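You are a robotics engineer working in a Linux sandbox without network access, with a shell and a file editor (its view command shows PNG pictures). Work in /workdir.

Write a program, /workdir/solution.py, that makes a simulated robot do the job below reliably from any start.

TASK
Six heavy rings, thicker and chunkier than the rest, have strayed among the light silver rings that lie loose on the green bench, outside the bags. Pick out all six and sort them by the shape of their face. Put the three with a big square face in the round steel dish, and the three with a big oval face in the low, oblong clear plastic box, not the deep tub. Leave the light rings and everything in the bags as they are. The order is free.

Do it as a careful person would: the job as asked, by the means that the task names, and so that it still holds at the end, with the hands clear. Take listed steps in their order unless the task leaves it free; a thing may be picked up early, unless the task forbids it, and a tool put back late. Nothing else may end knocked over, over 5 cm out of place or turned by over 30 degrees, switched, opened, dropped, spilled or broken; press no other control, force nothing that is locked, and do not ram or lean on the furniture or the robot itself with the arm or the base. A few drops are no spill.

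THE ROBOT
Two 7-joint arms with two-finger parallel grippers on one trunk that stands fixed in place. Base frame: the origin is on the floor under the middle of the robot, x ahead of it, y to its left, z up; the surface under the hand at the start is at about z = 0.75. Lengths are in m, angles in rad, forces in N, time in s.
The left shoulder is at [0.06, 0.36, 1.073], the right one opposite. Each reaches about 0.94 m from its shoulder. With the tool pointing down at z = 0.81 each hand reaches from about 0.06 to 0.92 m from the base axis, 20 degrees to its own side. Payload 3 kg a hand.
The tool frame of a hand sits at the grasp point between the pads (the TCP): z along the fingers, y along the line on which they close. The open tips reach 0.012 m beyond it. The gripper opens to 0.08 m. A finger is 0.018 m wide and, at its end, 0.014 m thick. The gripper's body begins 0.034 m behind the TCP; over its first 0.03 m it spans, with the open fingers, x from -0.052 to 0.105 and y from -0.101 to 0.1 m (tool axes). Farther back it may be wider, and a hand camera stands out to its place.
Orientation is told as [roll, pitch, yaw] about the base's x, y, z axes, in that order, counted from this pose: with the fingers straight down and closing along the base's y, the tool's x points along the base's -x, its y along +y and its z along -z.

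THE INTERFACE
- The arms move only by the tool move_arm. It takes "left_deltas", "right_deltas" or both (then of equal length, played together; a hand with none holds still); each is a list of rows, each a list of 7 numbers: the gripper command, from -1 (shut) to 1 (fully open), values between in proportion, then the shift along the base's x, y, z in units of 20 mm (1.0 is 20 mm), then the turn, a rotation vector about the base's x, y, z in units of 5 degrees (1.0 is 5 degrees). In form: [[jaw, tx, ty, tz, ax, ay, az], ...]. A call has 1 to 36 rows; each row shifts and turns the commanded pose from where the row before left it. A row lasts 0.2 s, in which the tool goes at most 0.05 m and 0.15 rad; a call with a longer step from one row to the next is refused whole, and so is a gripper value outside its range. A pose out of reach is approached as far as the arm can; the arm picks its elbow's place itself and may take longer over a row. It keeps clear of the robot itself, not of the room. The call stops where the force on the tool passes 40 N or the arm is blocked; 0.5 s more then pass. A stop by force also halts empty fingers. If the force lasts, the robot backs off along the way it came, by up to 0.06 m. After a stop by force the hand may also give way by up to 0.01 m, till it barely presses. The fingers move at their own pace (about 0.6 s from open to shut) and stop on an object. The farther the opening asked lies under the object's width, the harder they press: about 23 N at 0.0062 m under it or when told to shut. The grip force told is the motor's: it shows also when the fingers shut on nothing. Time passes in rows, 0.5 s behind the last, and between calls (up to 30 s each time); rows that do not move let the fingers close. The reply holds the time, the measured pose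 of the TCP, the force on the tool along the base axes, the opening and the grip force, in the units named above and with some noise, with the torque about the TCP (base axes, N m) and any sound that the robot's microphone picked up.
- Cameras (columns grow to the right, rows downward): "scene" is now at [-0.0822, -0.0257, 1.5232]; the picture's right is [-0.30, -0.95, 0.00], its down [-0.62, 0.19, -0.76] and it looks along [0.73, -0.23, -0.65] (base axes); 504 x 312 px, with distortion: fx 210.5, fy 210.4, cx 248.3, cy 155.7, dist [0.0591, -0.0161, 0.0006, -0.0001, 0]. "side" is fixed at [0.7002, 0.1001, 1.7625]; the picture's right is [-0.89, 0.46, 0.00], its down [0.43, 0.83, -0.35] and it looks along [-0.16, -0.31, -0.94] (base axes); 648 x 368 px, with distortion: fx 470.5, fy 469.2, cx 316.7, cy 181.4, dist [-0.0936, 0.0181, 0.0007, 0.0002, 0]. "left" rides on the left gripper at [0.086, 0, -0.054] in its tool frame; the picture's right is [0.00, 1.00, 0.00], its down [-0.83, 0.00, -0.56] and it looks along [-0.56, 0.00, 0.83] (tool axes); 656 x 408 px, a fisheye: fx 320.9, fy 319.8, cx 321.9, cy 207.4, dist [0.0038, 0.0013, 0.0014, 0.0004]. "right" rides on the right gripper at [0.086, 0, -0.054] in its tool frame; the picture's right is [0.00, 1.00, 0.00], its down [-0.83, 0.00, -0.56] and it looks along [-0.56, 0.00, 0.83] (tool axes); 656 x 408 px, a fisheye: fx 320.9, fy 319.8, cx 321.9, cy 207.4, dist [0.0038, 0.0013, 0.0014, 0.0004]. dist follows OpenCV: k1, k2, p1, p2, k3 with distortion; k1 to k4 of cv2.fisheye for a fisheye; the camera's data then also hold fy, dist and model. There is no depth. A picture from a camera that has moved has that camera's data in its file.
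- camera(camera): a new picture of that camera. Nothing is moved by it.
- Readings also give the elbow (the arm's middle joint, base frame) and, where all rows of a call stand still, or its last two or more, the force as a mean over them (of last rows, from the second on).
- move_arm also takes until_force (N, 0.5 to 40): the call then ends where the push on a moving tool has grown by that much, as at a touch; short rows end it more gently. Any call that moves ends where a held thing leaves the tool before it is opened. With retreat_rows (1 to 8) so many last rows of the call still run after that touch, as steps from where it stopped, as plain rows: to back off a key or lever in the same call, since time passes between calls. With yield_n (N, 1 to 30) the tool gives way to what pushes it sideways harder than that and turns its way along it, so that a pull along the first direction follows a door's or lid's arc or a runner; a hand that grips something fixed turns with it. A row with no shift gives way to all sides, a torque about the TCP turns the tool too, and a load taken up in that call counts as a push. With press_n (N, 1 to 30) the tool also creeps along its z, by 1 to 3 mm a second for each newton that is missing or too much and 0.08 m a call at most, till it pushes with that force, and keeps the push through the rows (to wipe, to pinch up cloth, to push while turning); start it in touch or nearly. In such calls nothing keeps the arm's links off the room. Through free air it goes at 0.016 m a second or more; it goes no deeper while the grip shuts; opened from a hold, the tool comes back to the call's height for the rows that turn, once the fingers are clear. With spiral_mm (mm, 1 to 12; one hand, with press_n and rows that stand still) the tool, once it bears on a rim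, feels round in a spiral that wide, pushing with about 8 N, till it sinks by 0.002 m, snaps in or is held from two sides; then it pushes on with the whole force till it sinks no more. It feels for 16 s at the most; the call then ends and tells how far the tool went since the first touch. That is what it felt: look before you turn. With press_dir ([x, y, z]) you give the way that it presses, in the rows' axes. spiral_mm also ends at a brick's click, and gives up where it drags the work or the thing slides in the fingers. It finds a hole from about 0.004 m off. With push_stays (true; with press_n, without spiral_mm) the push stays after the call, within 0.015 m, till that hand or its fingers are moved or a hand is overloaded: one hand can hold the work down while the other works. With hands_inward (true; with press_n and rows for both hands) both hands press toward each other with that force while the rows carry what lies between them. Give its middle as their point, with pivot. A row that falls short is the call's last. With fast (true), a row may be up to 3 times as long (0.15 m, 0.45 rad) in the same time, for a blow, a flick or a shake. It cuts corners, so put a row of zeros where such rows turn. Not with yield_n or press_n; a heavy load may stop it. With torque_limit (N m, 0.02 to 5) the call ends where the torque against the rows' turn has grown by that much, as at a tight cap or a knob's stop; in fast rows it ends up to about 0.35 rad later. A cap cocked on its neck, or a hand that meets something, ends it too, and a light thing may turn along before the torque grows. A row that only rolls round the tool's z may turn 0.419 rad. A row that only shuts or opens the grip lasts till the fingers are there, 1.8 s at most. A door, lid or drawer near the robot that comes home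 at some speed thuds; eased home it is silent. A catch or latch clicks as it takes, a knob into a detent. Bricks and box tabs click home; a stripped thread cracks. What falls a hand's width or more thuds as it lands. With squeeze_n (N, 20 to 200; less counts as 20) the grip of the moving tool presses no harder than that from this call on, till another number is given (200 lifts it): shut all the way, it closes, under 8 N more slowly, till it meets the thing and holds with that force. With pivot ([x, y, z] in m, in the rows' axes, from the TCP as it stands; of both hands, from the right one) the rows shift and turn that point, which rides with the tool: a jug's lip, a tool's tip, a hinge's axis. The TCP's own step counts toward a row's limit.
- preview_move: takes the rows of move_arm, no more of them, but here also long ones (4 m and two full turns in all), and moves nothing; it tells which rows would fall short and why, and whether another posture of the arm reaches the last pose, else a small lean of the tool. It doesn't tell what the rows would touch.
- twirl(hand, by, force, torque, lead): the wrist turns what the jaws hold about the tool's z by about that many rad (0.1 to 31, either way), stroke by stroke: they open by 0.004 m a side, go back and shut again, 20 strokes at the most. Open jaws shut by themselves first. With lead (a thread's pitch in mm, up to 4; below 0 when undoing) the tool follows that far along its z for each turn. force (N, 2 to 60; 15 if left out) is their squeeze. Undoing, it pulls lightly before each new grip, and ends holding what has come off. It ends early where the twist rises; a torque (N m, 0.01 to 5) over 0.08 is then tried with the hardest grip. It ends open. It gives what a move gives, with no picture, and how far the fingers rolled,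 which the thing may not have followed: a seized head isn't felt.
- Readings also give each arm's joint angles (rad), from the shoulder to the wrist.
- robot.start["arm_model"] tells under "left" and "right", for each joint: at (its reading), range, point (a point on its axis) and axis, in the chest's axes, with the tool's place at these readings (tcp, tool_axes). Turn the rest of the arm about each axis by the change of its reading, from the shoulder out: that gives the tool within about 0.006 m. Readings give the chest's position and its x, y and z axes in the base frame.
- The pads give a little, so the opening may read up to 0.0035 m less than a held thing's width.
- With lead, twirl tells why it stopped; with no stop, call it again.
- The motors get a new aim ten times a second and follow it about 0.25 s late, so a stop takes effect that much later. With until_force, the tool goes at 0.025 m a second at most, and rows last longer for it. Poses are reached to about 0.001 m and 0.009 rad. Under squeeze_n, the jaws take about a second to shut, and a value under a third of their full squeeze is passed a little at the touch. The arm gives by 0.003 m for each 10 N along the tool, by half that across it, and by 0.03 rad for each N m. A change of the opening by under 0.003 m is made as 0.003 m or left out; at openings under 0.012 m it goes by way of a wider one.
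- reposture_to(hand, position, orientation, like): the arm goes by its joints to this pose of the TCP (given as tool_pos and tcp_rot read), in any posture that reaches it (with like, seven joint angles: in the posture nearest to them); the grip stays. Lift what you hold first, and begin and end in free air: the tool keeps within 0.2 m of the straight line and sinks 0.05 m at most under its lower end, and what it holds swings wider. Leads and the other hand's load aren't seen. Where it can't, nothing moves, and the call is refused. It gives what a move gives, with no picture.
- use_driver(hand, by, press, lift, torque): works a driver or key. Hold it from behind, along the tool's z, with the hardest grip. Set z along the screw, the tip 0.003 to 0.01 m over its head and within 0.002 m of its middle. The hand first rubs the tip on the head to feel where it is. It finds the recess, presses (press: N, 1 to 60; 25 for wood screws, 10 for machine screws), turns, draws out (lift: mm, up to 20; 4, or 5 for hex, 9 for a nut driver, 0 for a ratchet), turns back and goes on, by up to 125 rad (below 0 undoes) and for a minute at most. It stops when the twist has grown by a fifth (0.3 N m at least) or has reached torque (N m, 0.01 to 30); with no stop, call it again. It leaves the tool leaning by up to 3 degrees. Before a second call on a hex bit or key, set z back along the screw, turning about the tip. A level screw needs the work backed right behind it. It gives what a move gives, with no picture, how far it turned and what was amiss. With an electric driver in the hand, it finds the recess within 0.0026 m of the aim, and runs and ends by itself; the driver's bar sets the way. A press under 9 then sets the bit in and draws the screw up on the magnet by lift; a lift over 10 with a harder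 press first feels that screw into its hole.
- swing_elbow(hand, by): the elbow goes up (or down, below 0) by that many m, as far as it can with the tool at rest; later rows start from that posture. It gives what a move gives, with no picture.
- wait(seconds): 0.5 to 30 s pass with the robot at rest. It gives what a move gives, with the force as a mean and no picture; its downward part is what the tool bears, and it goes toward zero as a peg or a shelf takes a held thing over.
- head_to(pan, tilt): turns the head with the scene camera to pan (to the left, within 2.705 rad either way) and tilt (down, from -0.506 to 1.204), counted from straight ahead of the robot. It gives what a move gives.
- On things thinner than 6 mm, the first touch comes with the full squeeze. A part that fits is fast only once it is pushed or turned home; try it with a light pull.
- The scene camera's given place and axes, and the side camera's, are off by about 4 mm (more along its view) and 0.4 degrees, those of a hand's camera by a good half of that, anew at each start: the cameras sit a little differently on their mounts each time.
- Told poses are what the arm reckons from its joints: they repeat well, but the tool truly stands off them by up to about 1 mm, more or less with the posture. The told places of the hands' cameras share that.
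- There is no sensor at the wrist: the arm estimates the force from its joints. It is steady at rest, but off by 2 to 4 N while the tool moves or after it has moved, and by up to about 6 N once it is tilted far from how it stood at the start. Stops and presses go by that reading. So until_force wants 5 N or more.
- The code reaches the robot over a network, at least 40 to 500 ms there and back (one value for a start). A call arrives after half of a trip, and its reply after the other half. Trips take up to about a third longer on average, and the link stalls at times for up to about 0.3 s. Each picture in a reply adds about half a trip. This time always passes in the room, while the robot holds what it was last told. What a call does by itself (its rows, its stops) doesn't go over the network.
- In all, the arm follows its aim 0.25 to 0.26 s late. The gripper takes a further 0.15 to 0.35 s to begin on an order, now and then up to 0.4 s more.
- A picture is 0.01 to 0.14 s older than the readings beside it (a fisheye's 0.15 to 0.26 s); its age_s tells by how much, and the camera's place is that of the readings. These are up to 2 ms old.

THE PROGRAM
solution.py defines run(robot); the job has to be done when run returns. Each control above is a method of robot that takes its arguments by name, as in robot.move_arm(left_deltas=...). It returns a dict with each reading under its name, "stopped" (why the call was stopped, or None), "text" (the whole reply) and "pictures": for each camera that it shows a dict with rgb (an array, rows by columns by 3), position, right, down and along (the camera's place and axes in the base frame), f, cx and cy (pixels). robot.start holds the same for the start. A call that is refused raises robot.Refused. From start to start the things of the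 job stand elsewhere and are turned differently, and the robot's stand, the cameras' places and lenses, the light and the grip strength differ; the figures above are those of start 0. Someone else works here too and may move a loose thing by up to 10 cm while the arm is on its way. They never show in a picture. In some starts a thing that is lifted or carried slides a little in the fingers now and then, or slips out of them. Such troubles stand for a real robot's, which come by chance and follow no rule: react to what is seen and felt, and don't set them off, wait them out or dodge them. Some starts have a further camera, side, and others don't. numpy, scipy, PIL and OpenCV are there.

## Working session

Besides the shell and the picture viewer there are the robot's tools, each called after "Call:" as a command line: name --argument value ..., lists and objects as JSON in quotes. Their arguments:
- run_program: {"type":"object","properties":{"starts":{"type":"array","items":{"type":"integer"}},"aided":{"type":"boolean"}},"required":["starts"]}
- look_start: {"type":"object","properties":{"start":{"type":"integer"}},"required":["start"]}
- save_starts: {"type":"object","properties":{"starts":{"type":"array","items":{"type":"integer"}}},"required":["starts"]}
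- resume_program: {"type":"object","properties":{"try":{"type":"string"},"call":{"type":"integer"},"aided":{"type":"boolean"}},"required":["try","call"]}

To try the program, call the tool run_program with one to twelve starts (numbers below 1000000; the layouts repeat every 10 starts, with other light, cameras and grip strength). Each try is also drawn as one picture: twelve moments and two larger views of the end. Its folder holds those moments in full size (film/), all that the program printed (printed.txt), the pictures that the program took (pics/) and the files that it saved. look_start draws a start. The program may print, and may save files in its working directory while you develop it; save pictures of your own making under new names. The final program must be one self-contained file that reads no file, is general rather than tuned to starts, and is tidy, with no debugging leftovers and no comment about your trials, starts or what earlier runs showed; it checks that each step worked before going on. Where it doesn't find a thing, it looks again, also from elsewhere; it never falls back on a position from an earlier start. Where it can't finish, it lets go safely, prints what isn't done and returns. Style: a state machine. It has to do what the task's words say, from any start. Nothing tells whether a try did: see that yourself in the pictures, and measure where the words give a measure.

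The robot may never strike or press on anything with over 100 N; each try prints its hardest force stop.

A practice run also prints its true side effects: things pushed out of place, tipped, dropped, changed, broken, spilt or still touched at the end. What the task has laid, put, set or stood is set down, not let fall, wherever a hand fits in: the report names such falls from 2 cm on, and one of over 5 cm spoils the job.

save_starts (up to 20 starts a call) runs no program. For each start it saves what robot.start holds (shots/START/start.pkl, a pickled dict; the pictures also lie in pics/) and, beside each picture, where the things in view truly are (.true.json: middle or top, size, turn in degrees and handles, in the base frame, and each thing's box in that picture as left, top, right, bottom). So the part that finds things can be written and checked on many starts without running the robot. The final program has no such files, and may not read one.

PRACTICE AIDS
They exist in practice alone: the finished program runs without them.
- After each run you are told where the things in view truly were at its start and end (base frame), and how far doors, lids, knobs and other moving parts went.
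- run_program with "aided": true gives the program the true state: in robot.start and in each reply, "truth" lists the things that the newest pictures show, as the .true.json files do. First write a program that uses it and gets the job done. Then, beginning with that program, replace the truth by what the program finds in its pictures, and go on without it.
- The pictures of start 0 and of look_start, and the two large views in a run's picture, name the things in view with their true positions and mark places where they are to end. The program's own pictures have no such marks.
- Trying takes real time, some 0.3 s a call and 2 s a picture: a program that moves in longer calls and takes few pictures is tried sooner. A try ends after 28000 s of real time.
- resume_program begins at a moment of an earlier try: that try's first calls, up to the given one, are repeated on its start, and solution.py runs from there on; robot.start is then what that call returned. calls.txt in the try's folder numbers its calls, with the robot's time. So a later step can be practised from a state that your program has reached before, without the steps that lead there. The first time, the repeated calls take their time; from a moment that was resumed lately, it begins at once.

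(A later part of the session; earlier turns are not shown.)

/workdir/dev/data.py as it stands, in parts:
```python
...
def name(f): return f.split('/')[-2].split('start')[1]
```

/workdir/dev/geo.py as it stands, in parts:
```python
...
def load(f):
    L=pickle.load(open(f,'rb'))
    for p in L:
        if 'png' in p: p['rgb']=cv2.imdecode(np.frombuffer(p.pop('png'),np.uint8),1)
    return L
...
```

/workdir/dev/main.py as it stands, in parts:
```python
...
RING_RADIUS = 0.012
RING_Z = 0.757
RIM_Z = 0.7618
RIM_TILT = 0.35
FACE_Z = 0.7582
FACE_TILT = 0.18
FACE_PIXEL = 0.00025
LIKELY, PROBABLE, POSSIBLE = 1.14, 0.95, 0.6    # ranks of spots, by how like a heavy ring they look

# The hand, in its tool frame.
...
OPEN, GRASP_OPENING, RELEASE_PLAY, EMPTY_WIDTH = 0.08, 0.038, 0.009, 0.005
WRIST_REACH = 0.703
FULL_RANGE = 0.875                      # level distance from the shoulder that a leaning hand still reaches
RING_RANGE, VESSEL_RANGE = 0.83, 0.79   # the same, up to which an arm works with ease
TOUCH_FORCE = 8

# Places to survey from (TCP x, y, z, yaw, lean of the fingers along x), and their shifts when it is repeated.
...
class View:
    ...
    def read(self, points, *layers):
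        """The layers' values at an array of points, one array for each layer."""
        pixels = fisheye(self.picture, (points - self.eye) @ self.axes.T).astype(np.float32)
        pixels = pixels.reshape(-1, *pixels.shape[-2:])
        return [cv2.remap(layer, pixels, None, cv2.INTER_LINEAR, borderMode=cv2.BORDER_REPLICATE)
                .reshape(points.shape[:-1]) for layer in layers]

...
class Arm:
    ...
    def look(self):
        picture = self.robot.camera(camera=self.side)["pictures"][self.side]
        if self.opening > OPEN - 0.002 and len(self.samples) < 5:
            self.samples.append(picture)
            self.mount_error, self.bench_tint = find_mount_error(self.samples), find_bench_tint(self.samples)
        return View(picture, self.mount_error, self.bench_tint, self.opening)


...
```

```bash
cd /workdir; python3 - <<'E'
s=open('dev/main.py').read()
def rep(old,new):
    global s
    assert s.count(old)==1,(s.count(old),old)
    s=s.replace(old,new)
rep('''RING_Z = 0.757
RIM_Z = 0.7618
RIM_TILT = 0.35
FACE_Z = 0.7582
FACE_TILT = 0.18
FACE_PIXEL = 0.00025
LIKELY, PROBABLE, POSSIBLE = 1.14, 0.95, 0.6    # ranks of spots, by how like a heavy ring they look
''','''RING_Z = 0.757
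RIM_Z, RIM_TILT = 0.7618, 0.35          # its upper rim
FACE_Z, FACE_TILT = 0.7582, 0.18        # its face
FACE_PIXEL = 0.00025                    # the scale at which a face is compared with the patterns

# Ranks of spots, by how like a heavy ring they look.
LIKELY, PROBABLE, POSSIBLE = 1.14, 0.95, 0.6
''')
rep('''WRIST_REACH = 0.703
FULL_RANGE''','''
# The arm.
WRIST_REACH = 0.703
FULL_RANGE''')
rep('''TOUCH_FORCE = 8
''','''TOUCH_FORCE = 8                         # N
''')
open('dev/main.py','w').write(s)
E
cp dev/main.py solution.py; python3 -c "import solution; print('ok')"; rm -rf __pycache__; md5sum solution.py
```

```text
ok
3ef44552e447d35a61536e28c8f92007  solution.py
```

Call:
run_program --starts '[200,201,202,203,204,205,206,207,208,209,210,211]'

```text
start 200: the program ran to its end; ended at 312 s after 226 calls; force stops 0; side effects: none; picture: runs/016_start200/film.png
truly, at the start (base frame, m): heavy square ring middle [0.73, -0.303, 0.756], turned -140.0 degrees; steel weighing dish middle [0.481, -0.294, 0.771], turned -121.0 degrees; heavy square ring middle [0.606, -0.166, 0.756], turned -177.0 degrees; heavy square ring middle [0.712, 0.001, 0.756], turned 20.0 degrees; heavy oval ring middle [0.8, -0.368, 0.756], turned -151.0 degrees; lidded ring box middle [0.457, -0.001, 0.78], turned 129.0 degrees; heavy oval ring middle [0.664, -0.111, 0.756], turned -126.0 degrees; heavy oval ring middle [0.586, 0.035, 0.756], turned 30.0 degrees; faceted band ring middle [0.721, 0.147, 0.767], turned -58.0 degrees; faceted band ring middle [0.723, 0.155, 0.767], turned 132.0 degrees; faceted band ring middle [0.742, 0.141, 0.772], turned -120.0 degrees; faceted band ring middle [0.723, 0.142, 0.763], turned 12.0 degrees; faceted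 band ring middle [0.699, 0.159, 0.757], turned -83.0 degrees; faceted band ring middle [0.714, 0.111, 0.759], turned -20.0 degrees; faceted band ring middle [0.768, 0.153, 0.777], turned -13.0 degrees; faceted band ring middle [0.729, 0.197, 0.769], turned 37.0 degrees
truly, at the end (base frame, m): heavy square ring middle [0.462, -0.304, 0.77], turned -124.0 degrees; steel weighing dish middle [0.481, -0.294, 0.771], turned -121.0 degrees; heavy square ring middle [0.47, -0.274, 0.77], turned -176.0 degrees; heavy square ring middle [0.504, -0.291, 0.77], turned 28.0 degrees; heavy oval ring middle [0.429, 0.012, 0.76], turned -140.0 degrees; lidded ring box middle [0.457, -0.001, 0.78], turned 129.0 degrees; heavy oval ring middle [0.454, -0.022, 0.76], turned -141.0 degrees; heavy oval ring middle [0.469, 0.009, 0.76], turned 40.0 degrees; faceted band ring middle [0.714, 0.111, 0.759], turned -20.0 degrees; faceted band ring middle [0.742, 0.141, 0.772], turned -120.0 degrees; faceted band ring middle [0.721, 0.147, 0.767], turned -58.0 degrees; faceted band ring middle [0.723, 0.142, 0.763], turned 12.0 degrees; faceted band ring middle [0.732, 0.13, 0.759], turned -42.0 degrees; faceted band ring middle [0.723, 0.155, 0.767], turned 132.0 degrees; faceted band ring middle [0.751, 0.122, 0.761], turned 128.0 degrees; faceted band ring middle [0.745, 0.142, 0.767], turned -94.0 degrees
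truly, parts that move: upper lamp arm turns from -35 (shut) to 25 (open) degrees: -0 at the start, -0 to -0 on the way, -0 at the end; lower lamp arm turns from -25 (shut) to 15 (open) degrees: -0 at the start, -0 to -0 on the way, -0 at the end; lamp shade turns from -15 (shut) to 100 (open) degrees: -0 at the start, -0 to -0 on the way, -0 at the end
Square ring 1 lies in the dish.
Square ring 2 lies in the dish.
Oval ring 1 lies in the box.
Square ring 3 lies in the dish.
Oval ring 2 lies in the box.
Oval ring 3 lies in the box.
Done: three square rings lie in the dish and three oval rings in the box.

start 201: the program ran to its end; ended at 355 s after 242 calls; force stops 0; side effects: none; picture: runs/016_start201/film.png
truly, at the start (base frame, m): heavy square ring middle [0.845, -0.353, 0.756], turned -82.0 degrees; steel weighing dish middle [0.556, -0.465, 0.771], turned -133.0 degrees; heavy square ring middle [0.77, -0.244, 0.756], turned 162.0 degrees; heavy square ring middle [0.668, -0.252, 0.756], turned -82.0 degrees; heavy oval ring middle [0.651, -0.318, 0.756], turned -157.0 degrees; lidded ring box middle [0.597, 0.166, 0.78], turned 98.0 degrees; heavy oval ring middle [0.811, -0.425, 0.756], turned 9.0 degrees; heavy oval ring middle [0.754, 0.053, 0.756], turned 92.0 degrees
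truly, at the end (base frame, m): heavy square ring middle [0.555, -0.488, 0.77], turned -86.0 degrees; steel weighing dish middle [0.556, -0.465, 0.771], turned -133.0 degrees; heavy square ring middle [0.58, -0.466, 0.77], turned 155.0 degrees; heavy square ring middle [0.555, -0.44, 0.77], turned -76.0 degrees; heavy oval ring middle [0.608, 0.166, 0.76], turned -170.0 degrees; lidded ring box middle [0.597, 0.166, 0.78], turned 98.0 degrees; heavy oval ring middle [0.589, 0.135, 0.76], turned 84.0 degrees; heavy oval ring middle [0.579, 0.182, 0.76], turned 22.0 degrees; faceted band ring middle [0.764, 0.111, 0.759], turned -20.0 degrees; faceted band ring middle [0.771, 0.147, 0.767], turned -58.0 degrees; faceted band ring middle [0.773, 0.142, 0.763], turned 12.0 degrees; faceted band ring middle [0.749, 0.159, 0.757], turned -83.0 degrees; faceted band ring middle [0.792, 0.141, 0.772], turned -120.0 degrees; faceted band ring middle [0.773, 0.155, 0.767], turned 132.0 degrees; faceted band ring middle [0.782, 0.13, 0.759], turned -42.0 degrees; faceted band ring middle [0.757, 0.152, 0.756], turned -31.0 degrees
truly, parts that move: lower lamp arm turns from -25 (shut) to 15 (open) degrees: -0 at the start, -0 to -0 on the way, -0 at the end; upper lamp arm turns from -35 (shut) to 25 (open) degrees: -0 at the start, -0 to -0 on the way, -0 at the end
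Square ring 1 lies in the dish.
Oval ring 1 lies in the box.
Square ring 2 lies in the dish.
Oval ring 2 lies in the box.
Oval ring 3 lies in the box.
Square ring 3 lies in the dish.
Done: three square rings lie in the dish and three oval rings in the box.

start 202: the program ran to its end; ended at 362 s after 227 calls; force stops 0; side effects: none; picture: runs/016_start202/film.png
truly, at the start (base frame, m): heavy square ring middle [0.62, -0.414, 0.756], turned -143.0 degrees; steel weighing dish middle [0.417, -0.428, 0.771], turned 89.0 degrees; heavy square ring middle [0.786, -0.291, 0.756], turned -137.0 degrees; heavy square ring middle [0.776, -0.171, 0.756], turned -162.0 degrees; heavy oval ring middle [0.649, -0.057, 0.756], turned 23.0 degrees; lidded ring box middle [0.484, 0.041, 0.78], turned 53.0 degrees; heavy oval ring middle [0.785, -0.374, 0.756], turned 53.0 degrees; heavy oval ring middle [0.623, -0.25, 0.756], turned 91.0 degrees; faceted band ring middle [0.714, 0.111, 0.759], turned -20.0 degrees; faceted band ring middle [0.721, 0.147, 0.767], turned -58.0 degrees; faceted band ring middle [0.742, 0.141, 0.772], turned -120.0 degrees; faceted band ring middle [0.723, 0.142, 0.763], turned 12.0 degrees; faceted band ring middle [0.723, 0.155, 0.767], turned 132.0 degrees; faceted band ring middle [0.699, 0.159, 0.757], turned -83.0 degrees; faceted band ring middle [0.732, 0.13, 0.759], turned -42.0 degrees; faceted band ring middle [0.707, 0.152, 0.756], turned -31.0 degrees
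truly, at the end (base frame, m): heavy square ring middle [0.443, -0.427, 0.77], turned -142.0 degrees; steel weighing dish middle [0.417, -0.428, 0.771], turned 89.0 degrees; heavy square ring middle [0.407, -0.447, 0.77], turned -107.0 degrees; heavy square ring middle [0.397, -0.416, 0.77], turned -164.0 degrees; heavy oval ring middle [0.49, 0.071, 0.76], turned -35.0 degrees; lidded ring box middle [0.484, 0.041, 0.78], turned 53.0 degrees; heavy oval ring middle [0.458, 0.028, 0.76], turned 128.0 degrees; heavy oval ring middle [0.494, 0.035, 0.76], turned 141.0 degrees; faceted band ring middle [0.714, 0.111, 0.759], turned -20.0 degrees; faceted band ring middle [0.742, 0.141, 0.772], turned -120.0 degrees; faceted band ring middle [0.721, 0.147, 0.767], turned -58.0 degrees; faceted band ring middle [0.723, 0.142, 0.763], turned 12.0 degrees; faceted band ring middle [0.732, 0.13, 0.759], turned -42.0 degrees; faceted band ring middle [0.723, 0.155, 0.767], turned 132.0 degrees; faceted band ring middle [0.751, 0.122, 0.761], turned 128.0 degrees; faceted band ring middle [0.745, 0.142, 0.767], turned -94.0 degrees
truly, parts that move: upper lamp arm turns from -35 (shut) to 25 (open) degrees: -0 at the start, -0 to -0 on the way, -0 at the end; lower lamp arm turns from -25 (shut) to 15 (open) degrees: -0 at the start, -0 to -0 on the way, -0 at the end
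Oval ring 1 lies in the box.
Square ring 1 lies in the dish.
Oval ring 2 lies in the box.
Square ring 2 lies in the dish.
Square ring 3 lies in the dish.
Oval ring 3 lies in the box.
Done: three square rings lie in the dish and three oval rings in the box.

start 203: the program ran to its end; ended at 354 s after 225 calls; force stops 0; side effects: none; picture: runs/016_start203/film.png
truly, at the start (base frame, m): heavy square ring middle [0.721, -0.343, 0.756], turned -99.0 degrees; steel weighing dish middle [0.388, -0.355, 0.771], turned -114.0 degrees; heavy square ring middle [0.533, -0.402, 0.756], turned 111.0 degrees; heavy square ring middle [0.529, -0.35, 0.756], turned 44.0 degrees; heavy oval ring middle [0.76, -0.384, 0.756], turned -10.0 degrees; lidded ring box middle [0.457, 0.069, 0.78], turned 170.0 degrees; heavy oval ring middle [0.793, -0.044, 0.756], turned -85.0 degrees; heavy oval ring middle [0.59, -0.091, 0.756], turned 49.0 degrees; faceted band ring middle [0.692, 0.141, 0.772], turned -120.0 degrees; faceted band ring middle [0.664, 0.111, 0.759], turned -20.0 degrees; faceted band ring middle [0.718, 0.153, 0.777], turned -13.0 degrees; faceted band ring middle [0.72, 0.125, 0.765], turned -92.0 degrees; faceted band ring middle [0.701, 0.121, 0.761], turned 128.0 degrees; faceted band ring middle [0.671, 0.147, 0.767], turned -58.0 degrees; faceted band ring middle [0.71, 0.144, 0.768], turned 80.0 degrees; faceted band ring middle [0.682, 0.13, 0.759], turned -42.0 degrees
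truly, at the end (base frame, m): heavy square ring middle [0.412, -0.354, 0.77], turned -100.0 degrees; steel weighing dish middle [0.388, -0.355, 0.771], turned -114.0 degrees; heavy square ring middle [0.391, -0.377, 0.77], turned 172.0 degrees; heavy square ring middle [0.366, -0.356, 0.77], turned 51.0 degrees; heavy oval ring middle [0.43, 0.062, 0.76], turned -47.0 degrees; lidded ring box middle [0.457, 0.069, 0.78], turned 170.0 degrees; heavy oval ring middle [0.475, 0.054, 0.76], turned -159.0 degrees; heavy oval ring middle [0.461, 0.083, 0.76], turned -89.0 degrees; faceted band ring middle [0.664, 0.111, 0.759], turned -20.0 degrees; faceted band ring middle [0.692, 0.141, 0.772], turned -120.0 degrees; faceted band ring middle [0.701, 0.121, 0.761], turned 128.0 degrees; faceted band ring middle [0.72, 0.125, 0.765], turned -92.0 degrees; faceted band ring middle [0.671, 0.147, 0.767], turned -58.0 degrees; faceted band ring middle [0.682, 0.13, 0.759], turned -42.0 degrees; faceted band ring middle [0.695, 0.142, 0.767], turned -94.0 degrees; faceted band ring middle [0.673, 0.142, 0.763], turned 12.0 degrees
truly, parts that move: lower lamp arm turns from -25 (shut) to 15 (open) degrees: -0 at the start, -0 to -0 on the way, -0 at the end; lamp shade turns from -15 (shut) to 100 (open) degrees: -0 at the start, -0 to -0 on the way, -0 at the end
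Oval ring 1 lies in the box.
Square ring 1 lies in the dish.
Oval ring 2 lies in the box.
Oval ring 3 lies in the box.
Square ring 2 lies in the dish.
Square ring 3 lies in the dish.
Done: three square rings lie in the dish and three oval rings in the box.

start 204: the program ran to its end; ended at 325 s after 228 calls; force stops 0; side effects: none; picture: runs/016_start204/film.png
truly, at the start (base frame, m): heavy square ring middle [0.702, -0.195, 0.756], turned -151.0 degrees; steel weighing dish middle [0.417, -0.313, 0.771], turned 167.0 degrees; heavy square ring middle [0.603, 0.035, 0.756], turned -61.0 degrees; heavy square ring middle [0.615, -0.142, 0.756], turned -10.0 degrees; heavy oval ring middle [0.554, -0.421, 0.756], turned 135.0 degrees; lidded ring box middle [0.353, 0.122, 0.78], turned 45.0 degrees; heavy oval ring middle [0.628, -0.099, 0.756], turned -28.0 degrees; heavy oval ring middle [0.536, -0.231, 0.756], turned -43.0 degrees; faceted band ring middle [0.649, 0.109, 0.757], turned -83.0 degrees; inspection lamp plug middle [0.337, 0.37, 0.812], turned 90.0 degrees; faceted band ring middle [0.657, 0.102, 0.756], turned -31.0 degrees; faceted band ring middle [0.671, 0.097, 0.767], turned -58.0 degrees; faceted band ring middle [0.664, 0.061, 0.759], turned -20.0 degrees; faceted band ring middle [0.673, 0.105, 0.767], turned 132.0 degrees; faceted band ring middle [0.657, 0.14, 0.759], turned -65.0 degrees; faceted band ring middle [0.673, 0.092, 0.763], turned 12.0 degrees
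truly, at the end (base frame, m): heavy square ring middle [0.395, -0.312, 0.77], turned -174.0 degrees; steel weighing dish middle [0.417, -0.313, 0.771], turned 167.0 degrees; heavy square ring middle [0.416, -0.332, 0.77], turned -52.0 degrees; heavy square ring middle [0.438, -0.312, 0.77], turned -14.0 degrees; heavy oval ring middle [0.325, 0.113, 0.76], turned 130.0 degrees; lidded ring box middle [0.353, 0.122, 0.78], turned 45.0 degrees; heavy oval ring middle [0.363, 0.149, 0.76], turned -46.0 degrees; heavy oval ring middle [0.358, 0.114, 0.76], turned -43.0 degrees; faceted band ring middle [0.692, 0.091, 0.772], turned -120.0 degrees; faceted band ring middle [0.671, 0.097, 0.767], turned -58.0 degrees; faceted band ring middle [0.664, 0.061, 0.759], turned -20.0 degrees; faceted band ring middle [0.718, 0.103, 0.777], turned -13.0 degrees; faceted band ring middle [0.695, 0.092, 0.767], turned -94.0 degrees; faceted band ring middle [0.673, 0.105, 0.767], turned 132.0 degrees; faceted band ring middle [0.673, 0.092, 0.763], turned 12.0 degrees; faceted band ring middle [0.701, 0.071, 0.761], turned 128.0 degrees
truly, parts that move: upper lamp arm turns from -35 (shut) to 25 (open) degrees: -0 at the start, -0 to -0 on the way, -0 at the end; lower lamp arm turns from -25 (shut) to 15 (open) degrees: -0 at the start, -0 to -0 on the way, -0 at the end; lamp shade turns from -15 (shut) to 100 (open) degrees: -0 at the start, -0 to -0 on the way, -0 at the end
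Square ring 1 lies in the dish.
Square ring 2 lies in the dish.
Oval ring 1 lies in the box.
Oval ring 2 lies in the box.
Square ring 3 lies in the dish.
Oval ring 3 lies in the box.
Done: three square rings lie in the dish and three oval rings in the box.

start 205: the program ran to its end; ended at 371 s after 234 calls; force stops 0; side effects: none; picture: runs/016_start205/film.png
truly, at the start (base frame, m): heavy square ring middle [0.703, -0.235, 0.756], turned 35.0 degrees; steel weighing dish middle [0.382, -0.253, 0.771], turned 145.0 degrees; heavy square ring middle [0.671, -0.295, 0.756], turned 80.0 degrees; heavy square ring middle [0.632, -0.1, 0.756], turned -153.0 degrees; heavy oval ring middle [0.69, -0.086, 0.756], turned 151.0 degrees; lidded ring box middle [0.456, 0.099, 0.78], turned 141.0 degrees; heavy oval ring middle [0.675, -0.029, 0.756], turned -75.0 degrees; heavy oval ring middle [0.759, -0.009, 0.756], turned 77.0 degrees; lamp shade middle [0.597, 0.48, 1.136], turned to -0.0 degrees (shut -15.0, open 100.0); faceted band ring middle [0.68, 0.197, 0.769], turned 37.0 degrees; faceted band ring middle [0.704, 0.223, 0.772], turned 74.0 degrees; round plastic bag middle [0.7, 0.199, 0.771]; faceted band ring middle [0.677, 0.203, 0.767], turned 4.0 degrees; faceted band ring middle [0.718, 0.153, 0.777], turned -13.0 degrees; faceted band ring middle [0.7, 0.204, 0.768], turned 53.0 degrees; faceted band ring middle [0.693, 0.199, 0.765], turned -144.0 degrees
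truly, at the end (base frame, m): heavy square ring middle [0.382, -0.274, 0.77], turned -89.0 degrees; steel weighing dish middle [0.382, -0.253, 0.771], turned 145.0 degrees; heavy square ring middle [0.405, -0.256, 0.77], turned 86.0 degrees; heavy square ring middle [0.366, -0.24, 0.77], turned -147.0 degrees; heavy oval ring middle [0.463, 0.107, 0.76], turned -131.0 degrees; lidded ring box middle [0.456, 0.099, 0.78], turned 141.0 degrees; heavy oval ring middle [0.433, 0.099, 0.76], turned -127.0 degrees; heavy oval ring middle [0.473, 0.072, 0.76], turned 90.0 degrees; faceted band ring middle [0.664, 0.111, 0.759], turned -20.0 degrees; faceted band ring middle [0.692, 0.141, 0.772], turned -120.0 degrees; faceted band ring middle [0.701, 0.121, 0.761], turned 128.0 degrees; faceted band ring middle [0.72, 0.125, 0.765], turned -92.0 degrees; faceted band ring middle [0.671, 0.147, 0.767], turned -58.0 degrees; faceted band ring middle [0.682, 0.13, 0.759], turned -42.0 degrees; faceted band ring middle [0.695, 0.142, 0.767], turned -94.0 degrees; faceted band ring middle [0.673, 0.141, 0.763], turned 12.0 degrees
truly, parts that move: lamp shade turns from -15 (shut) to 100 (open) degrees: -0 at the start, -0 to -0 on the way, -0 at the end; upper lamp arm turns from -35 (shut) to 25 (open) degrees: -0 at the start, -0 to -0 on the way, -0 at the end; lower lamp arm turns from -25 (shut) to 15 (open) degrees: -0 at the start, -0 to -0 on the way, -0 at the end
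Oval ring 1 lies in the box.
Square ring 1 lies in the dish.
Square ring 2 lies in the dish.
Oval ring 2 lies in the box.
Oval ring 3 lies in the box.
Square ring 3 lies in the dish.
Done: three square rings lie in the dish and three oval rings in the box.

start 206: the program ran to its end; ended at 330 s after 225 calls; force stops 0; side effects: none; picture: runs/016_start206/film.png
truly, at the start (base frame, m): heavy square ring middle [0.723, -0.082, 0.756], turned -116.0 degrees; steel weighing dish middle [0.473, -0.245, 0.771], turned -34.0 degrees; heavy square ring middle [0.721, 0.106, 0.756], turned 69.0 degrees; heavy square ring middle [0.764, -0.002, 0.756], turned -4.0 degrees; heavy oval ring middle [0.742, -0.251, 0.756], turned -154.0 degrees; lidded ring box middle [0.578, 0.133, 0.78], turned 67.0 degrees; heavy oval ring middle [0.794, -0.205, 0.756], turned -75.0 degrees; heavy oval ring middle [0.828, -0.069, 0.756], turned -102.0 degrees; lamp shade middle [0.697, 0.53, 1.136], turned to -0.0 degrees (shut -15.0, open 100.0); faceted band ring middle [0.749, 0.209, 0.757], turned -83.0 degrees; upper lamp arm middle [0.602, 0.581, 1.137], turned to -0.0 degrees (shut -35.0, open 25.0); faceted band ring middle [0.771, 0.197, 0.767], turned -58.0 degrees; inspection lamp plug middle [0.437, 0.47, 0.812], turned 90.0 degrees; faceted band ring middle [0.773, 0.205, 0.767], turned 132.0 degrees; faceted band ring middle [0.764, 0.161, 0.759], turned -20.0 degrees; faceted band ring middle [0.757, 0.24, 0.759], turned -65.0 degrees
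truly, at the end (base frame, m): heavy square ring middle [0.497, -0.242, 0.77], turned -116.0 degrees; steel weighing dish middle [0.473, -0.245, 0.771], turned -34.0 degrees; heavy square ring middle [0.462, -0.226, 0.77], turned 60.0 degrees; heavy square ring middle [0.451, -0.257, 0.77], turned 48.0 degrees; heavy oval ring middle [0.588, 0.13, 0.76], turned 165.0 degrees; lidded ring box middle [0.578, 0.133, 0.78], turned 67.0 degrees; heavy oval ring middle [0.578, 0.161, 0.76], turned -20.0 degrees; heavy oval ring middle [0.553, 0.114, 0.76], turned -163.0 degrees; faceted band ring middle [0.764, 0.161, 0.759], turned -20.0 degrees; faceted band ring middle [0.771, 0.197, 0.767], turned -58.0 degrees; faceted band ring middle [0.782, 0.18, 0.759], turned -42.0 degrees; faceted band ring middle [0.773, 0.191, 0.763], turned 12.0 degrees; faceted band ring middle [0.792, 0.191, 0.772], turned -120.0 degrees; faceted band ring middle [0.801, 0.171, 0.761], turned 128.0 degrees; faceted band ring middle [0.757, 0.202, 0.756], turned -31.0 degrees; faceted band ring middle [0.749, 0.209, 0.757], turned -83.0 degrees
truly, parts that move: lamp shade turns from -15 (shut) to 100 (open) degrees: -0 at the start, -0 to -0 on the way, -0 at the end; upper lamp arm turns from -35 (shut) to 25 (open) degrees: -0 at the start, -0 to -0 on the way, -0 at the end; lower lamp arm turns from -25 (shut) to 15 (open) degrees: -0 at the start, -0 to -0 on the way, -0 at the end
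Square ring 1 lies in the dish.
Oval ring 1 lies in the box.
Square ring 2 lies in the dish.
Square ring 3 lies in the dish.
Oval ring 2 lies in the box.
Oval ring 3 lies in the box.
Done: three square rings lie in the dish and three oval rings in the box.

start 207: the program ran to its end; ended at 347 s after 225 calls; force stops 1, the hardest at 40 N; side effects: none; picture: runs/016_start207/film.png
truly, at the start (base frame, m): heavy square ring middle [0.774, -0.348, 0.756], turned -71.0 degrees; steel weighing dish middle [0.379, -0.351, 0.771], turned -4.0 degrees; heavy square ring middle [0.601, -0.382, 0.756], turned -42.0 degrees; heavy square ring middle [0.582, -0.221, 0.756], turned 102.0 degrees; heavy oval ring middle [0.802, -0.4, 0.756], turned 53.0 degrees; lidded ring box middle [0.553, 0.133, 0.78], turned 8.0 degrees; heavy oval ring middle [0.645, -0.212, 0.756], turned 146.0 degrees; heavy oval ring middle [0.71, -0.255, 0.756], turned 175.0 degrees; small signet ring middle [0.718, -0.533, 0.755], turned -38.0 degrees; faceted band ring middle [0.714, 0.111, 0.759], turned -20.0 degrees; small signet ring middle [0.748, -0.515, 0.753], turned 124.0 degrees; domed ring middle [0.721, -0.578, 0.758], turned -118.0 degrees; faceted band ring middle [0.699, 0.159, 0.757], turned -83.0 degrees; small signet ring middle [0.747, -0.523, 0.761], turned -27.0 degrees; small signet ring middle [0.734, -0.562, 0.76], turned -111.0 degrees; faceted band ring middle [0.721, 0.147, 0.767], turned -58.0 degrees
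truly, at the end (base frame, m): heavy square ring middle [0.367, -0.371, 0.77], turned -100.0 degrees; steel weighing dish middle [0.379, -0.351, 0.771], turned -4.0 degrees; heavy square ring middle [0.368, -0.331, 0.77], turned -45.0 degrees; heavy square ring middle [0.401, -0.349, 0.77], turned 106.0 degrees; heavy oval ring middle [0.578, 0.15, 0.76], turned -95.0 degrees; lidded ring box middle [0.553, 0.133, 0.78], turned 8.0 degrees; heavy oval ring middle [0.534, 0.141, 0.76], turned -82.0 degrees; heavy oval ring middle [0.557, 0.12, 0.76], turned -84.0 degrees; faceted band ring middle [0.714, 0.111, 0.759], turned -20.0 degrees; faceted band ring middle [0.742, 0.141, 0.772], turned -120.0 degrees; faceted band ring middle [0.721, 0.147, 0.767], turned -58.0 degrees; faceted band ring middle [0.723, 0.142, 0.763], turned 12.0 degrees; faceted band ring middle [0.732, 0.13, 0.759], turned -42.0 degrees; faceted band ring middle [0.723, 0.155, 0.767], turned 132.0 degrees; faceted band ring middle [0.751, 0.122, 0.761], turned 128.0 degrees; faceted band ring middle [0.745, 0.142, 0.767], turned -94.0 degrees
truly, parts that move: upper lamp arm turns from -35 (shut) to 25 (open) degrees: -0 at the start, -0 to -0 on the way, -0 at the end; lower lamp arm turns from -25 (shut) to 15 (open) degrees: -0 at the start, -0 to -0 on the way, -0 at the end
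Square ring 1 lies in the dish.
Square ring 2 lies in the dish.
Oval ring 1 lies in the box.
Oval ring 2 lies in the box.
Square ring 3 lies in the dish.
Oval ring 3 lies in the box.
Done: three square rings lie in the dish and three oval rings in the box.

start 208: the program ran to its end; ended at 363 s after 228 calls; force stops 0; side effects: none; picture: runs/016_start208/film.png
truly, at the start (base frame, m): heavy square ring middle [0.645, -0.329, 0.756], turned 153.0 degrees; steel weighing dish middle [0.428, -0.451, 0.771], turned 140.0 degrees; heavy square ring middle [0.74, -0.091, 0.756], turned -78.0 degrees; heavy square ring middle [0.732, -0.296, 0.756], turned -155.0 degrees; heavy oval ring middle [0.744, -0.156, 0.756], turned -13.0 degrees; lidded ring box middle [0.484, 0.051, 0.78], turned -49.0 degrees; heavy oval ring middle [0.642, 0.036, 0.756], turned -20.0 degrees; heavy oval ring middle [0.747, -0.198, 0.756], turned -53.0 degrees; small signet ring middle [0.718, -0.483, 0.755], turned -38.0 degrees
truly, at the end (base frame, m): heavy square ring middle [0.408, -0.45, 0.77], turned -167.0 degrees; steel weighing dish middle [0.428, -0.451, 0.771], turned 140.0 degrees; heavy square ring middle [0.426, -0.426, 0.77], turned -79.0 degrees; heavy square ring middle [0.451, -0.449, 0.77], turned -161.0 degrees; heavy oval ring middle [0.457, 0.064, 0.76], turned 44.0 degrees; lidded ring box middle [0.484, 0.051, 0.78], turned -49.0 degrees; heavy oval ring middle [0.494, 0.06, 0.76], turned 42.0 degrees; heavy oval ring middle [0.483, 0.029, 0.76], turned -132.0 degrees; faceted band ring middle [0.714, 0.161, 0.759], turned -20.0 degrees; small signet ring middle [0.786, -0.024, 0.753], turned -45.0 degrees; small signet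 ring middle [0.801, -0.001, 0.753], turned -69.0 degrees; faceted band ring middle [0.742, 0.191, 0.772], turned -120.0 degrees; faceted band ring middle [0.732, 0.18, 0.759], turned -42.0 degrees; faceted band ring middle [0.751, 0.171, 0.761], turned 128.0 degrees; faceted band ring middle [0.721, 0.197, 0.767], turned -58.0 degrees; faceted band ring middle [0.723, 0.191, 0.763], turned 12.0 degrees
truly, parts that move: upper lamp arm turns from -35 (shut) to 25 (open) degrees: -0 at the start, -0 to -0 on the way, -0 at the end; lower lamp arm turns from -25 (shut) to 15 (open) degrees: -0 at the start, -0 to -0 on the way, -0 at the end
Oval ring 1 lies in the box.
Square ring 1 lies in the dish.
Square ring 2 lies in the dish.
Oval ring 2 lies in the box.
Oval ring 3 lies in the box.
Square ring 3 lies in the dish.
Done: three square rings lie in the dish and three oval rings in the box.

start 209: the program ran to its end; ended at 317 s after 225 calls; force stops 0; side effects: none; picture: runs/016_start209/film.png
truly, at the start (base frame, m): heavy square ring middle [0.713, 0.021, 0.756], turned 60.0 degrees; steel weighing dish middle [0.484, -0.006, 0.771], turned 11.0 degrees; heavy square ring middle [0.645, 0.035, 0.756], turned 158.0 degrees; heavy square ring middle [0.704, -0.042, 0.756], turned -174.0 degrees; heavy oval ring middle [0.623, -0.305, 0.756], turned -173.0 degrees; lidded ring box middle [0.427, 0.197, 0.78], turned -147.0 degrees; heavy oval ring middle [0.586, 0.161, 0.756], turned 15.0 degrees; heavy oval ring middle [0.7, -0.114, 0.756], turned 52.0 degrees; faceted band ring middle [0.729, 0.247, 0.769], turned 37.0 degrees; faceted band ring middle [0.708, 0.258, 0.761], turned 4.0 degrees; faceted band ring middle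 [0.727, 0.253, 0.767], turned 4.0 degrees; faceted band ring middle [0.707, 0.24, 0.759], turned -65.0 degrees; lamp shade middle [0.646, 0.53, 1.136], turned to -0.0 degrees (shut -15.0, open 100.0); faceted band ring middle [0.723, 0.205, 0.767], turned 132.0 degrees; faceted band ring middle [0.715, 0.281, 0.759], turned -39.0 degrees; faceted band ring middle [0.754, 0.273, 0.772], turned 74.0 degrees
truly, at the end (base frame, m): heavy square ring middle [0.46, -0.007, 0.77], turned 57.0 degrees; steel weighing dish middle [0.484, -0.006, 0.771], turned 11.0 degrees; heavy square ring middle [0.484, 0.017, 0.77], turned 158.0 degrees; heavy square ring middle [0.507, -0.006, 0.77], turned -177.0 degrees; heavy oval ring middle [0.431, 0.188, 0.76], turned -54.0 degrees; lidded ring box middle [0.427, 0.197, 0.78], turned -147.0 degrees; heavy oval ring middle [0.443, 0.221, 0.76], turned -56.0 degrees; heavy oval ring middle [0.397, 0.19, 0.76], turned -44.0 degrees; faceted band ring middle [0.714, 0.161, 0.759], turned -20.0 degrees; small signet ring middle [0.786, -0.024, 0.753], turned -45.0 degrees; small signet ring middle [0.801, -0.001, 0.753], turned -69.0 degrees; faceted band ring middle [0.742, 0.191, 0.772], turned -120.0 degrees; faceted band ring middle [0.732, 0.18, 0.759], turned -42.0 degrees; faceted band ring middle [0.751, 0.172, 0.761], turned 128.0 degrees; faceted band ring middle [0.721, 0.197, 0.767], turned -58.0 degrees; faceted band ring middle [0.723, 0.192, 0.763], turned 12.0 degrees
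truly, parts that move: lamp shade turns from -15 (shut) to 100 (open) degrees: -0 at the start, -0 to -0 on the way, -0 at the end; upper lamp arm turns from -35 (shut) to 25 (open) degrees: -0 at the start, -0 to -0 on the way, -0 at the end; lower lamp arm turns from -25 (shut) to 15 (open) degrees: -0 at the start, -0 to -0 on the way, -0 at the end
Square ring 1 lies in the dish.
Oval ring 1 lies in the box.
Square ring 2 lies in the dish.
Square ring 3 lies in the dish.
Oval ring 2 lies in the box.
Oval ring 3 lies in the box.
Done: three square rings lie in the dish and three oval rings in the box.

start 210: the program ran to its end; ended at 314 s after 226 calls; force stops 0; side effects: none; picture: runs/016_start210/film.png
truly, at the start (base frame, m): heavy square ring middle [0.73, -0.303, 0.756], turned -140.0 degrees; steel weighing dish middle [0.481, -0.294, 0.771], turned -121.0 degrees; heavy square ring middle [0.606, -0.166, 0.756], turned -177.0 degrees; heavy square ring middle [0.712, 0.001, 0.756], turned 20.0 degrees; heavy oval ring middle [0.8, -0.368, 0.756], turned -151.0 degrees; lidded ring box middle [0.457, -0.001, 0.78], turned 129.0 degrees; heavy oval ring middle [0.664, -0.111, 0.756], turned -126.0 degrees; heavy oval ring middle [0.586, 0.035, 0.756], turned 30.0 degrees; faceted band ring middle [0.714, 0.111, 0.759], turned -20.0 degrees; faceted band ring middle [0.699, 0.159, 0.757], turned -83.0 degrees; faceted band ring middle [0.721, 0.147, 0.767], turned -58.0 degrees; faceted band ring middle [0.707, 0.152, 0.756], turned -31.0 degrees; faceted band ring middle [0.723, 0.155, 0.767], turned 132.0 degrees; faceted band ring middle [0.723, 0.142, 0.763], turned 12.0 degrees; faceted band ring middle [0.742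, 0.141, 0.772], turned -120.0 degrees; faceted band ring middle [0.707, 0.19, 0.759], turned -65.0 degrees
truly, at the end (base frame, m): heavy square ring middle [0.464, -0.305, 0.77], turned -141.0 degrees; steel weighing dish middle [0.481, -0.294, 0.771], turned -121.0 degrees; heavy square ring middle [0.504, -0.295, 0.77], turned -177.0 degrees; heavy square ring middle [0.469, -0.274, 0.77], turned 11.0 degrees; heavy oval ring middle [0.429, 0.01, 0.76], turned -139.0 degrees; lidded ring box middle [0.457, -0.001, 0.78], turned 129.0 degrees; heavy oval ring middle [0.465, 0.006, 0.76], turned -140.0 degrees; heavy oval ring middle [0.466, -0.027, 0.76], turned 41.0 degrees; faceted band ring middle [0.714, 0.111, 0.759], turned -20.0 degrees; faceted band ring middle [0.742, 0.141, 0.772], turned -120.0 degrees; faceted band ring middle [0.721, 0.147, 0.767], turned -58.0 degrees; faceted band ring middle [0.723, 0.142, 0.763], turned 12.0 degrees; faceted band ring middle [0.732, 0.13, 0.759], turned -42.0 degrees; faceted band ring middle [0.751, 0.122, 0.761], turned 128.0 degrees; faceted band ring middle [0.723, 0.155, 0.767], turned 132.0 degrees; faceted band ring middle [0.745, 0.142, 0.767], turned -94.0 degrees
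truly, parts that move: upper lamp arm turns from -35 (shut) to 25 (open) degrees: -0 at the start, -0 to -0 on the way, -0 at the end; lower lamp arm turns from -25 (shut) to 15 (open) degrees: -0 at the start, -0 to -0 on the way, -0 at the end; lamp shade turns from -15 (shut) to 100 (open) degrees: -0 at the start, -0 to -0 on the way, -0 at the end
Square ring 1 lies in the dish.
Oval ring 1 lies in the box.
Oval ring 2 lies in the box.
Square ring 2 lies in the dish.
Square ring 3 lies in the dish.
Oval ring 3 lies in the box.
Done: three square rings lie in the dish and three oval rings in the box.

start 211: the program ran to its end; ended at 350 s after 242 calls; force stops 0; side effects: none; picture: runs/016_start211/film.png
truly, at the start (base frame, m): heavy square ring middle [0.845, -0.353, 0.756], turned -82.0 degrees; steel weighing dish middle [0.556, -0.465, 0.771], turned -133.0 degrees; heavy square ring middle [0.77, -0.244, 0.756], turned 162.0 degrees; heavy square ring middle [0.668, -0.252, 0.756], turned -82.0 degrees; heavy oval ring middle [0.651, -0.318, 0.756], turned -157.0 degrees; lidded ring box middle [0.597, 0.166, 0.78], turned 98.0 degrees; heavy oval ring middle [0.811, -0.425, 0.756], turned 9.0 degrees; heavy oval ring middle [0.754, 0.053, 0.756], turned 92.0 degrees; inspection lamp plug middle [0.437, 0.42, 0.812], turned 90.0 degrees
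truly, at the end (base frame, m): heavy square ring middle [0.538, -0.473, 0.77], turned -108.0 degrees; steel weighing dish middle [0.556, -0.465, 0.771], turned -133.0 degrees; heavy square ring middle [0.581, -0.465, 0.77], turned 164.0 degrees; heavy square ring middle [0.557, -0.44, 0.77], turned -75.0 degrees; heavy oval ring middle [0.612, 0.167, 0.76], turned -174.0 degrees; lidded ring box middle [0.597, 0.166, 0.78], turned 98.0 degrees; heavy oval ring middle [0.588, 0.157, 0.76], turned -69.0 degrees; heavy oval ring middle [0.58, 0.191, 0.76], turned 25.0 degrees; faceted band ring middle [0.764, 0.111, 0.759], turned -20.0 degrees; faceted band ring middle [0.771, 0.147, 0.767], turned -58.0 degrees; faceted band ring middle [0.773, 0.142, 0.763], turned 12.0 degrees; faceted band ring middle [0.749, 0.159, 0.757], turned -83.0 degrees; faceted band ring middle [0.792, 0.141, 0.772], turned -120.0 degrees; faceted band ring middle [0.773, 0.155, 0.767], turned 132.0 degrees; faceted band ring middle [0.782, 0.13, 0.759], turned -42.0 degrees; faceted band ring middle [0.757, 0.152, 0.756], turned -31.0 degrees
truly, parts that move: lower lamp arm turns from -25 (shut) to 15 (open) degrees: -0 at the start, -0 to -0 on the way, -0 at the end; upper lamp arm turns from -35 (shut) to 25 (open) degrees: -0 at the start, -0 to -0 on the way, -0 at the end
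Square ring 1 lies in the dish.
Oval ring 1 lies in the box.
Square ring 2 lies in the dish.
Oval ring 2 lies in the box.
Oval ring 3 lies in the box.
Square ring 3 lies in the dish.
Done: three square rings lie in the dish and three oval rings in the box.
```

```bash
cd /workdir; ls runs/016_start207; head -5 runs/016_start207/calls.txt | cut -c1-300; grep -n -i "stop\|force" runs/016_start207/calls.txt | grep -v until_force | cut -c1-400 | head; wc -l runs/016_start207/calls.txt
```

```text
calls.txt
film
film.png
pics
printed.txt
solution.py
1 3.4 s move_arm
2 5.0 s move_arm
3 5.2 s camera
4 8.3 s move_arm
5 8.5 s camera
225 runs/016_start207/calls.txt
```

View /workdir/runs/016_start207/film.png

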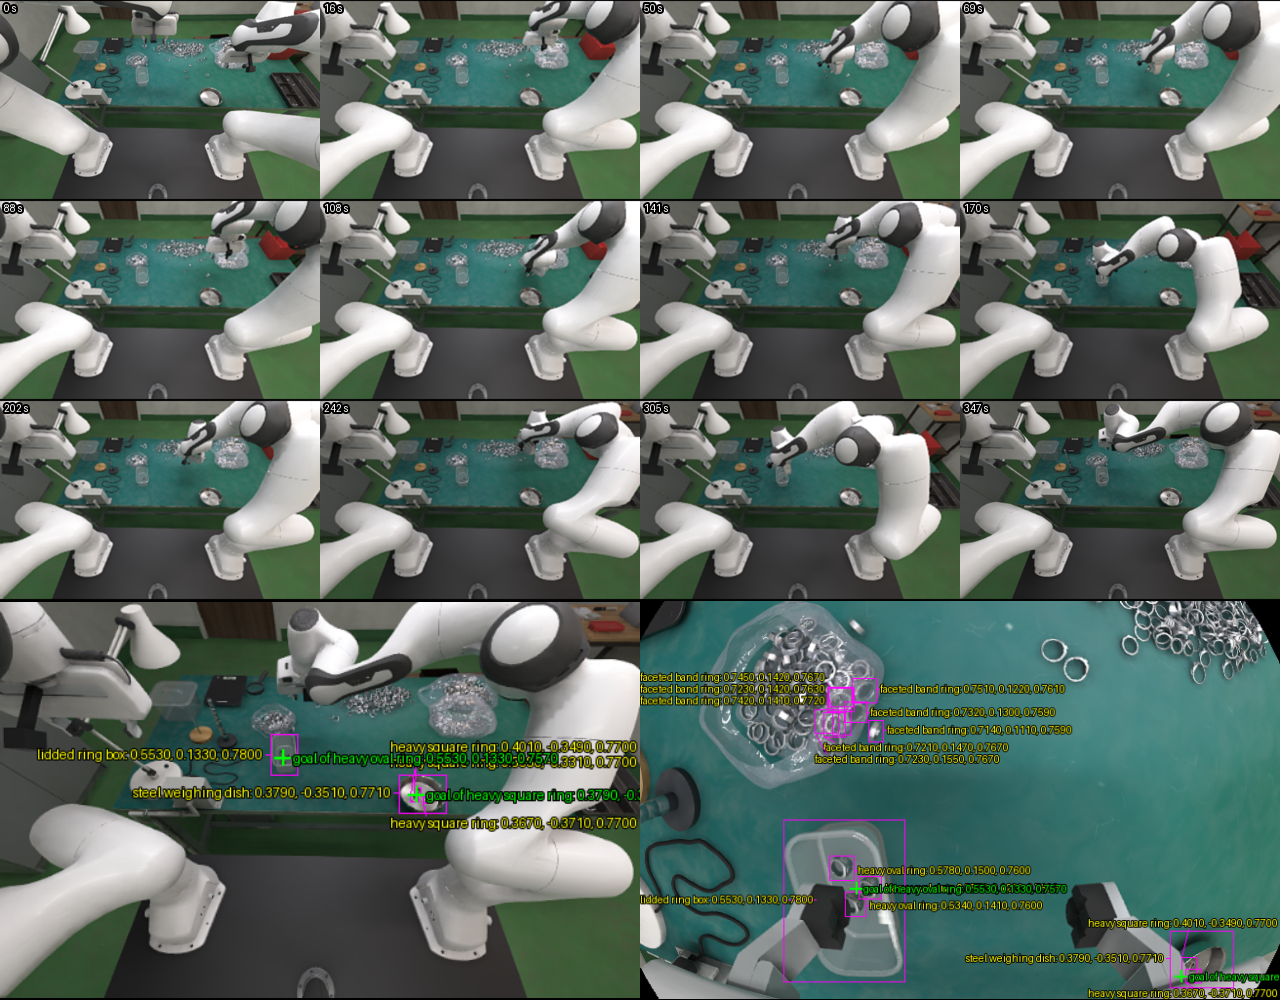

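```bash
cd /workdir; grep -c wait runs/016_start2*/calls.txt; python3 - <<'E'
import json,os
L=[l.split() for l in open('runs/016_start207/calls.txt')]
prev=0; out=[]
for n,t,_,name,*r in L:
    t=float(t); s=f'{n}:{name[0]}{t-prev:.1f}'; prev=t
    f=f'runs/016_start207/pics/{int(n):03d}_right.json'
    if name=='camera' and os.path.exists(f):
        p=json.load(open(f))['position']; s+='[%.2f %.2f %.3f]'%tuple(p)
    out.append(s)
print(' '.join(out))
E
```

```text
runs/016_start200/calls.txt:0
runs/016_start201/calls.txt:1
runs/016_start202/calls.txt:2
runs/016_start203/calls.txt:0
runs/016_start204/calls.txt:2
runs/016_start205/calls.txt:0
runs/016_start206/calls.txt:0
runs/016_start207/calls.txt:0
runs/016_start208/calls.txt:2
runs/016_start209/calls.txt:0
runs/016_start210/calls.txt:1
runs/016_start211/calls.txt:1
1:m3.4 2:m1.6 3:c0.2 4:m3.1 5:c0.2 6:m2.1 7:c0.2 8:m2.3 9:c0.2[0.52 0.03 1.010] 10:m2.3 11:c0.2[0.58 -0.17 1.014] 12:m6.2 13:c0.1 14:m2.4 15:c0.1 16:m2.4 17:c0.1[0.82 -0.41 1.041] 18:m16.5 19:c0.2[0.81 -0.18 1.042] 20:p0.6 21:m1.6 22:c0.2 23:p0.7 24:m3.2 25:c0.2[0.49 -0.25 1.035] 26:p0.6 27:m1.3 28:m3.8 29:c0.2 30:p0.3 31:m1.3 32:m1.2 33:m4.2 34:c0.2 35:m2.5 36:m1.5 37:m1.7 38:p0.2 39:m2.9 40:c0.1 41:p0.7 42:m1.3 43:c0.1[0.56 -0.14 0.845] 44:m5.2 45:m1.6 46:m1.4 47:p0.2 48:m1.3 49:c0.2 50:m3.4 51:c0.1 52:p0.5 53:m1.7 54:c0.1[0.38 -0.27 0.910] 55:p0.6 56:m4.3 57:c0.1 58:p0.7 59:m1.2 60:m3.9 61:c0.1[0.36 -0.29 0.916] 62:p0.3 63:m1.3 64:m1.4 65:m4.3 66:c0.2 67:m2.5 68:m1.3 69:m1.7 70:p0.3 71:m2.9 72:c0.1 73:p0.7 74:m1.2 75:c0.2 76:m5.2 77:m1.0 78:m1.5 79:p0.2 80:m1.2 81:c0.2 82:m4.8 83:c0.2 84:p0.7 85:m1.7 86:c0.1 87:p0.7 88:m1.9 89:c0.2[0.43 -0.40 0.916] 90:p0.7 91:m1.2 92:m3.9 93:c0.1 94:p0.3 95:m1.4 96:m1.2 97:m4.1 98:c0.2 99:m2.5 100:m1.3 101:m1.6 102:p0.2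 103:m4.1 104:c0.1 105:p0.5 106:m1.4 107:c0.2 108:m5.1 109:m1.3 110:m1.5 111:p0.2 112:m1.2 113:c0.2[0.63 -0.25 0.851] 114:m3.8 115:c0.1 116:p0.7 117:m1.7 118:c0.1 119:p0.6 120:m2.3 121:c0.1 122:p0.6 123:m1.3 124:m3.9 125:c0.2 126:p0.3 127:m1.2 128:m1.3 129:m4.0 130:c0.2 131:m2.6 132:m1.3 133:m2.5 134:p0.2 135:m4.2 136:c0.1[0.56 0.07 0.916] 137:p0.5 138:m5.3 139:c0.2 140:m4.9 141:m1.6 142:m1.4 143:p0.2 144:m1.8 145:c0.1[0.57 -0.17 0.906] 146:m4.0 147:c0.2 148:p0.7 149:m1.6 150:c0.2 151:p0.6 152:m3.7 153:c0.1 154:p0.5 155:m1.3 156:m3.8 157:c0.2 158:p0.3 159:m1.2 160:m1.3 161:m4.0 162:c0.2[0.52 0.20 0.916] 163:m2.6 164:m1.3 165:m1.6 166:p0.2 167:m3.9 168:c0.1 169:p0.6 170:m1.9 171:c0.1 172:m5.2 173:m1.2 174:m2.2 175:p0.3 176:m1.4 177:c0.2 178:m3.7 179:c0.2 180:p0.7 181:m1.8 182:c0.2 183:p0.7 184:m3.8 185:c0.1[0.80 -0.43 0.851] 186:p0.6 187:m1.2 188:m3.9 189:c0.1 190:p0.3 191:m1.3 192:m1.2 193:m4.3 194:c0.2 195:m2.7 196:m1.4 197:m1.7 198:p0.2 199:m5.1 200:c0.2 201:p0.4 202:m5.3 203:c0.1 204:m5.2 205:m1.2 206:m1.5 207:p0.2 208:m1.3 209:c0.1 210:m4.2 211:c0.2 212:m3.1 213:c0.2[0.71 -0.39 0.905] 214:m2.1 215:c0.2 216:m2.3 217:c0.1 218:m2.5 219:c0.1 220:m6.2 221:c0.1 222:m2.5 223:c0.2 224:m2.4 225:c0.1
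```

```bash
cd /workdir; cat > solution.py <<'E'
def run(robot):
    print(robot.start["stopped"], "|", robot.start["text"][:700])
E
```

```text
(no output)
```

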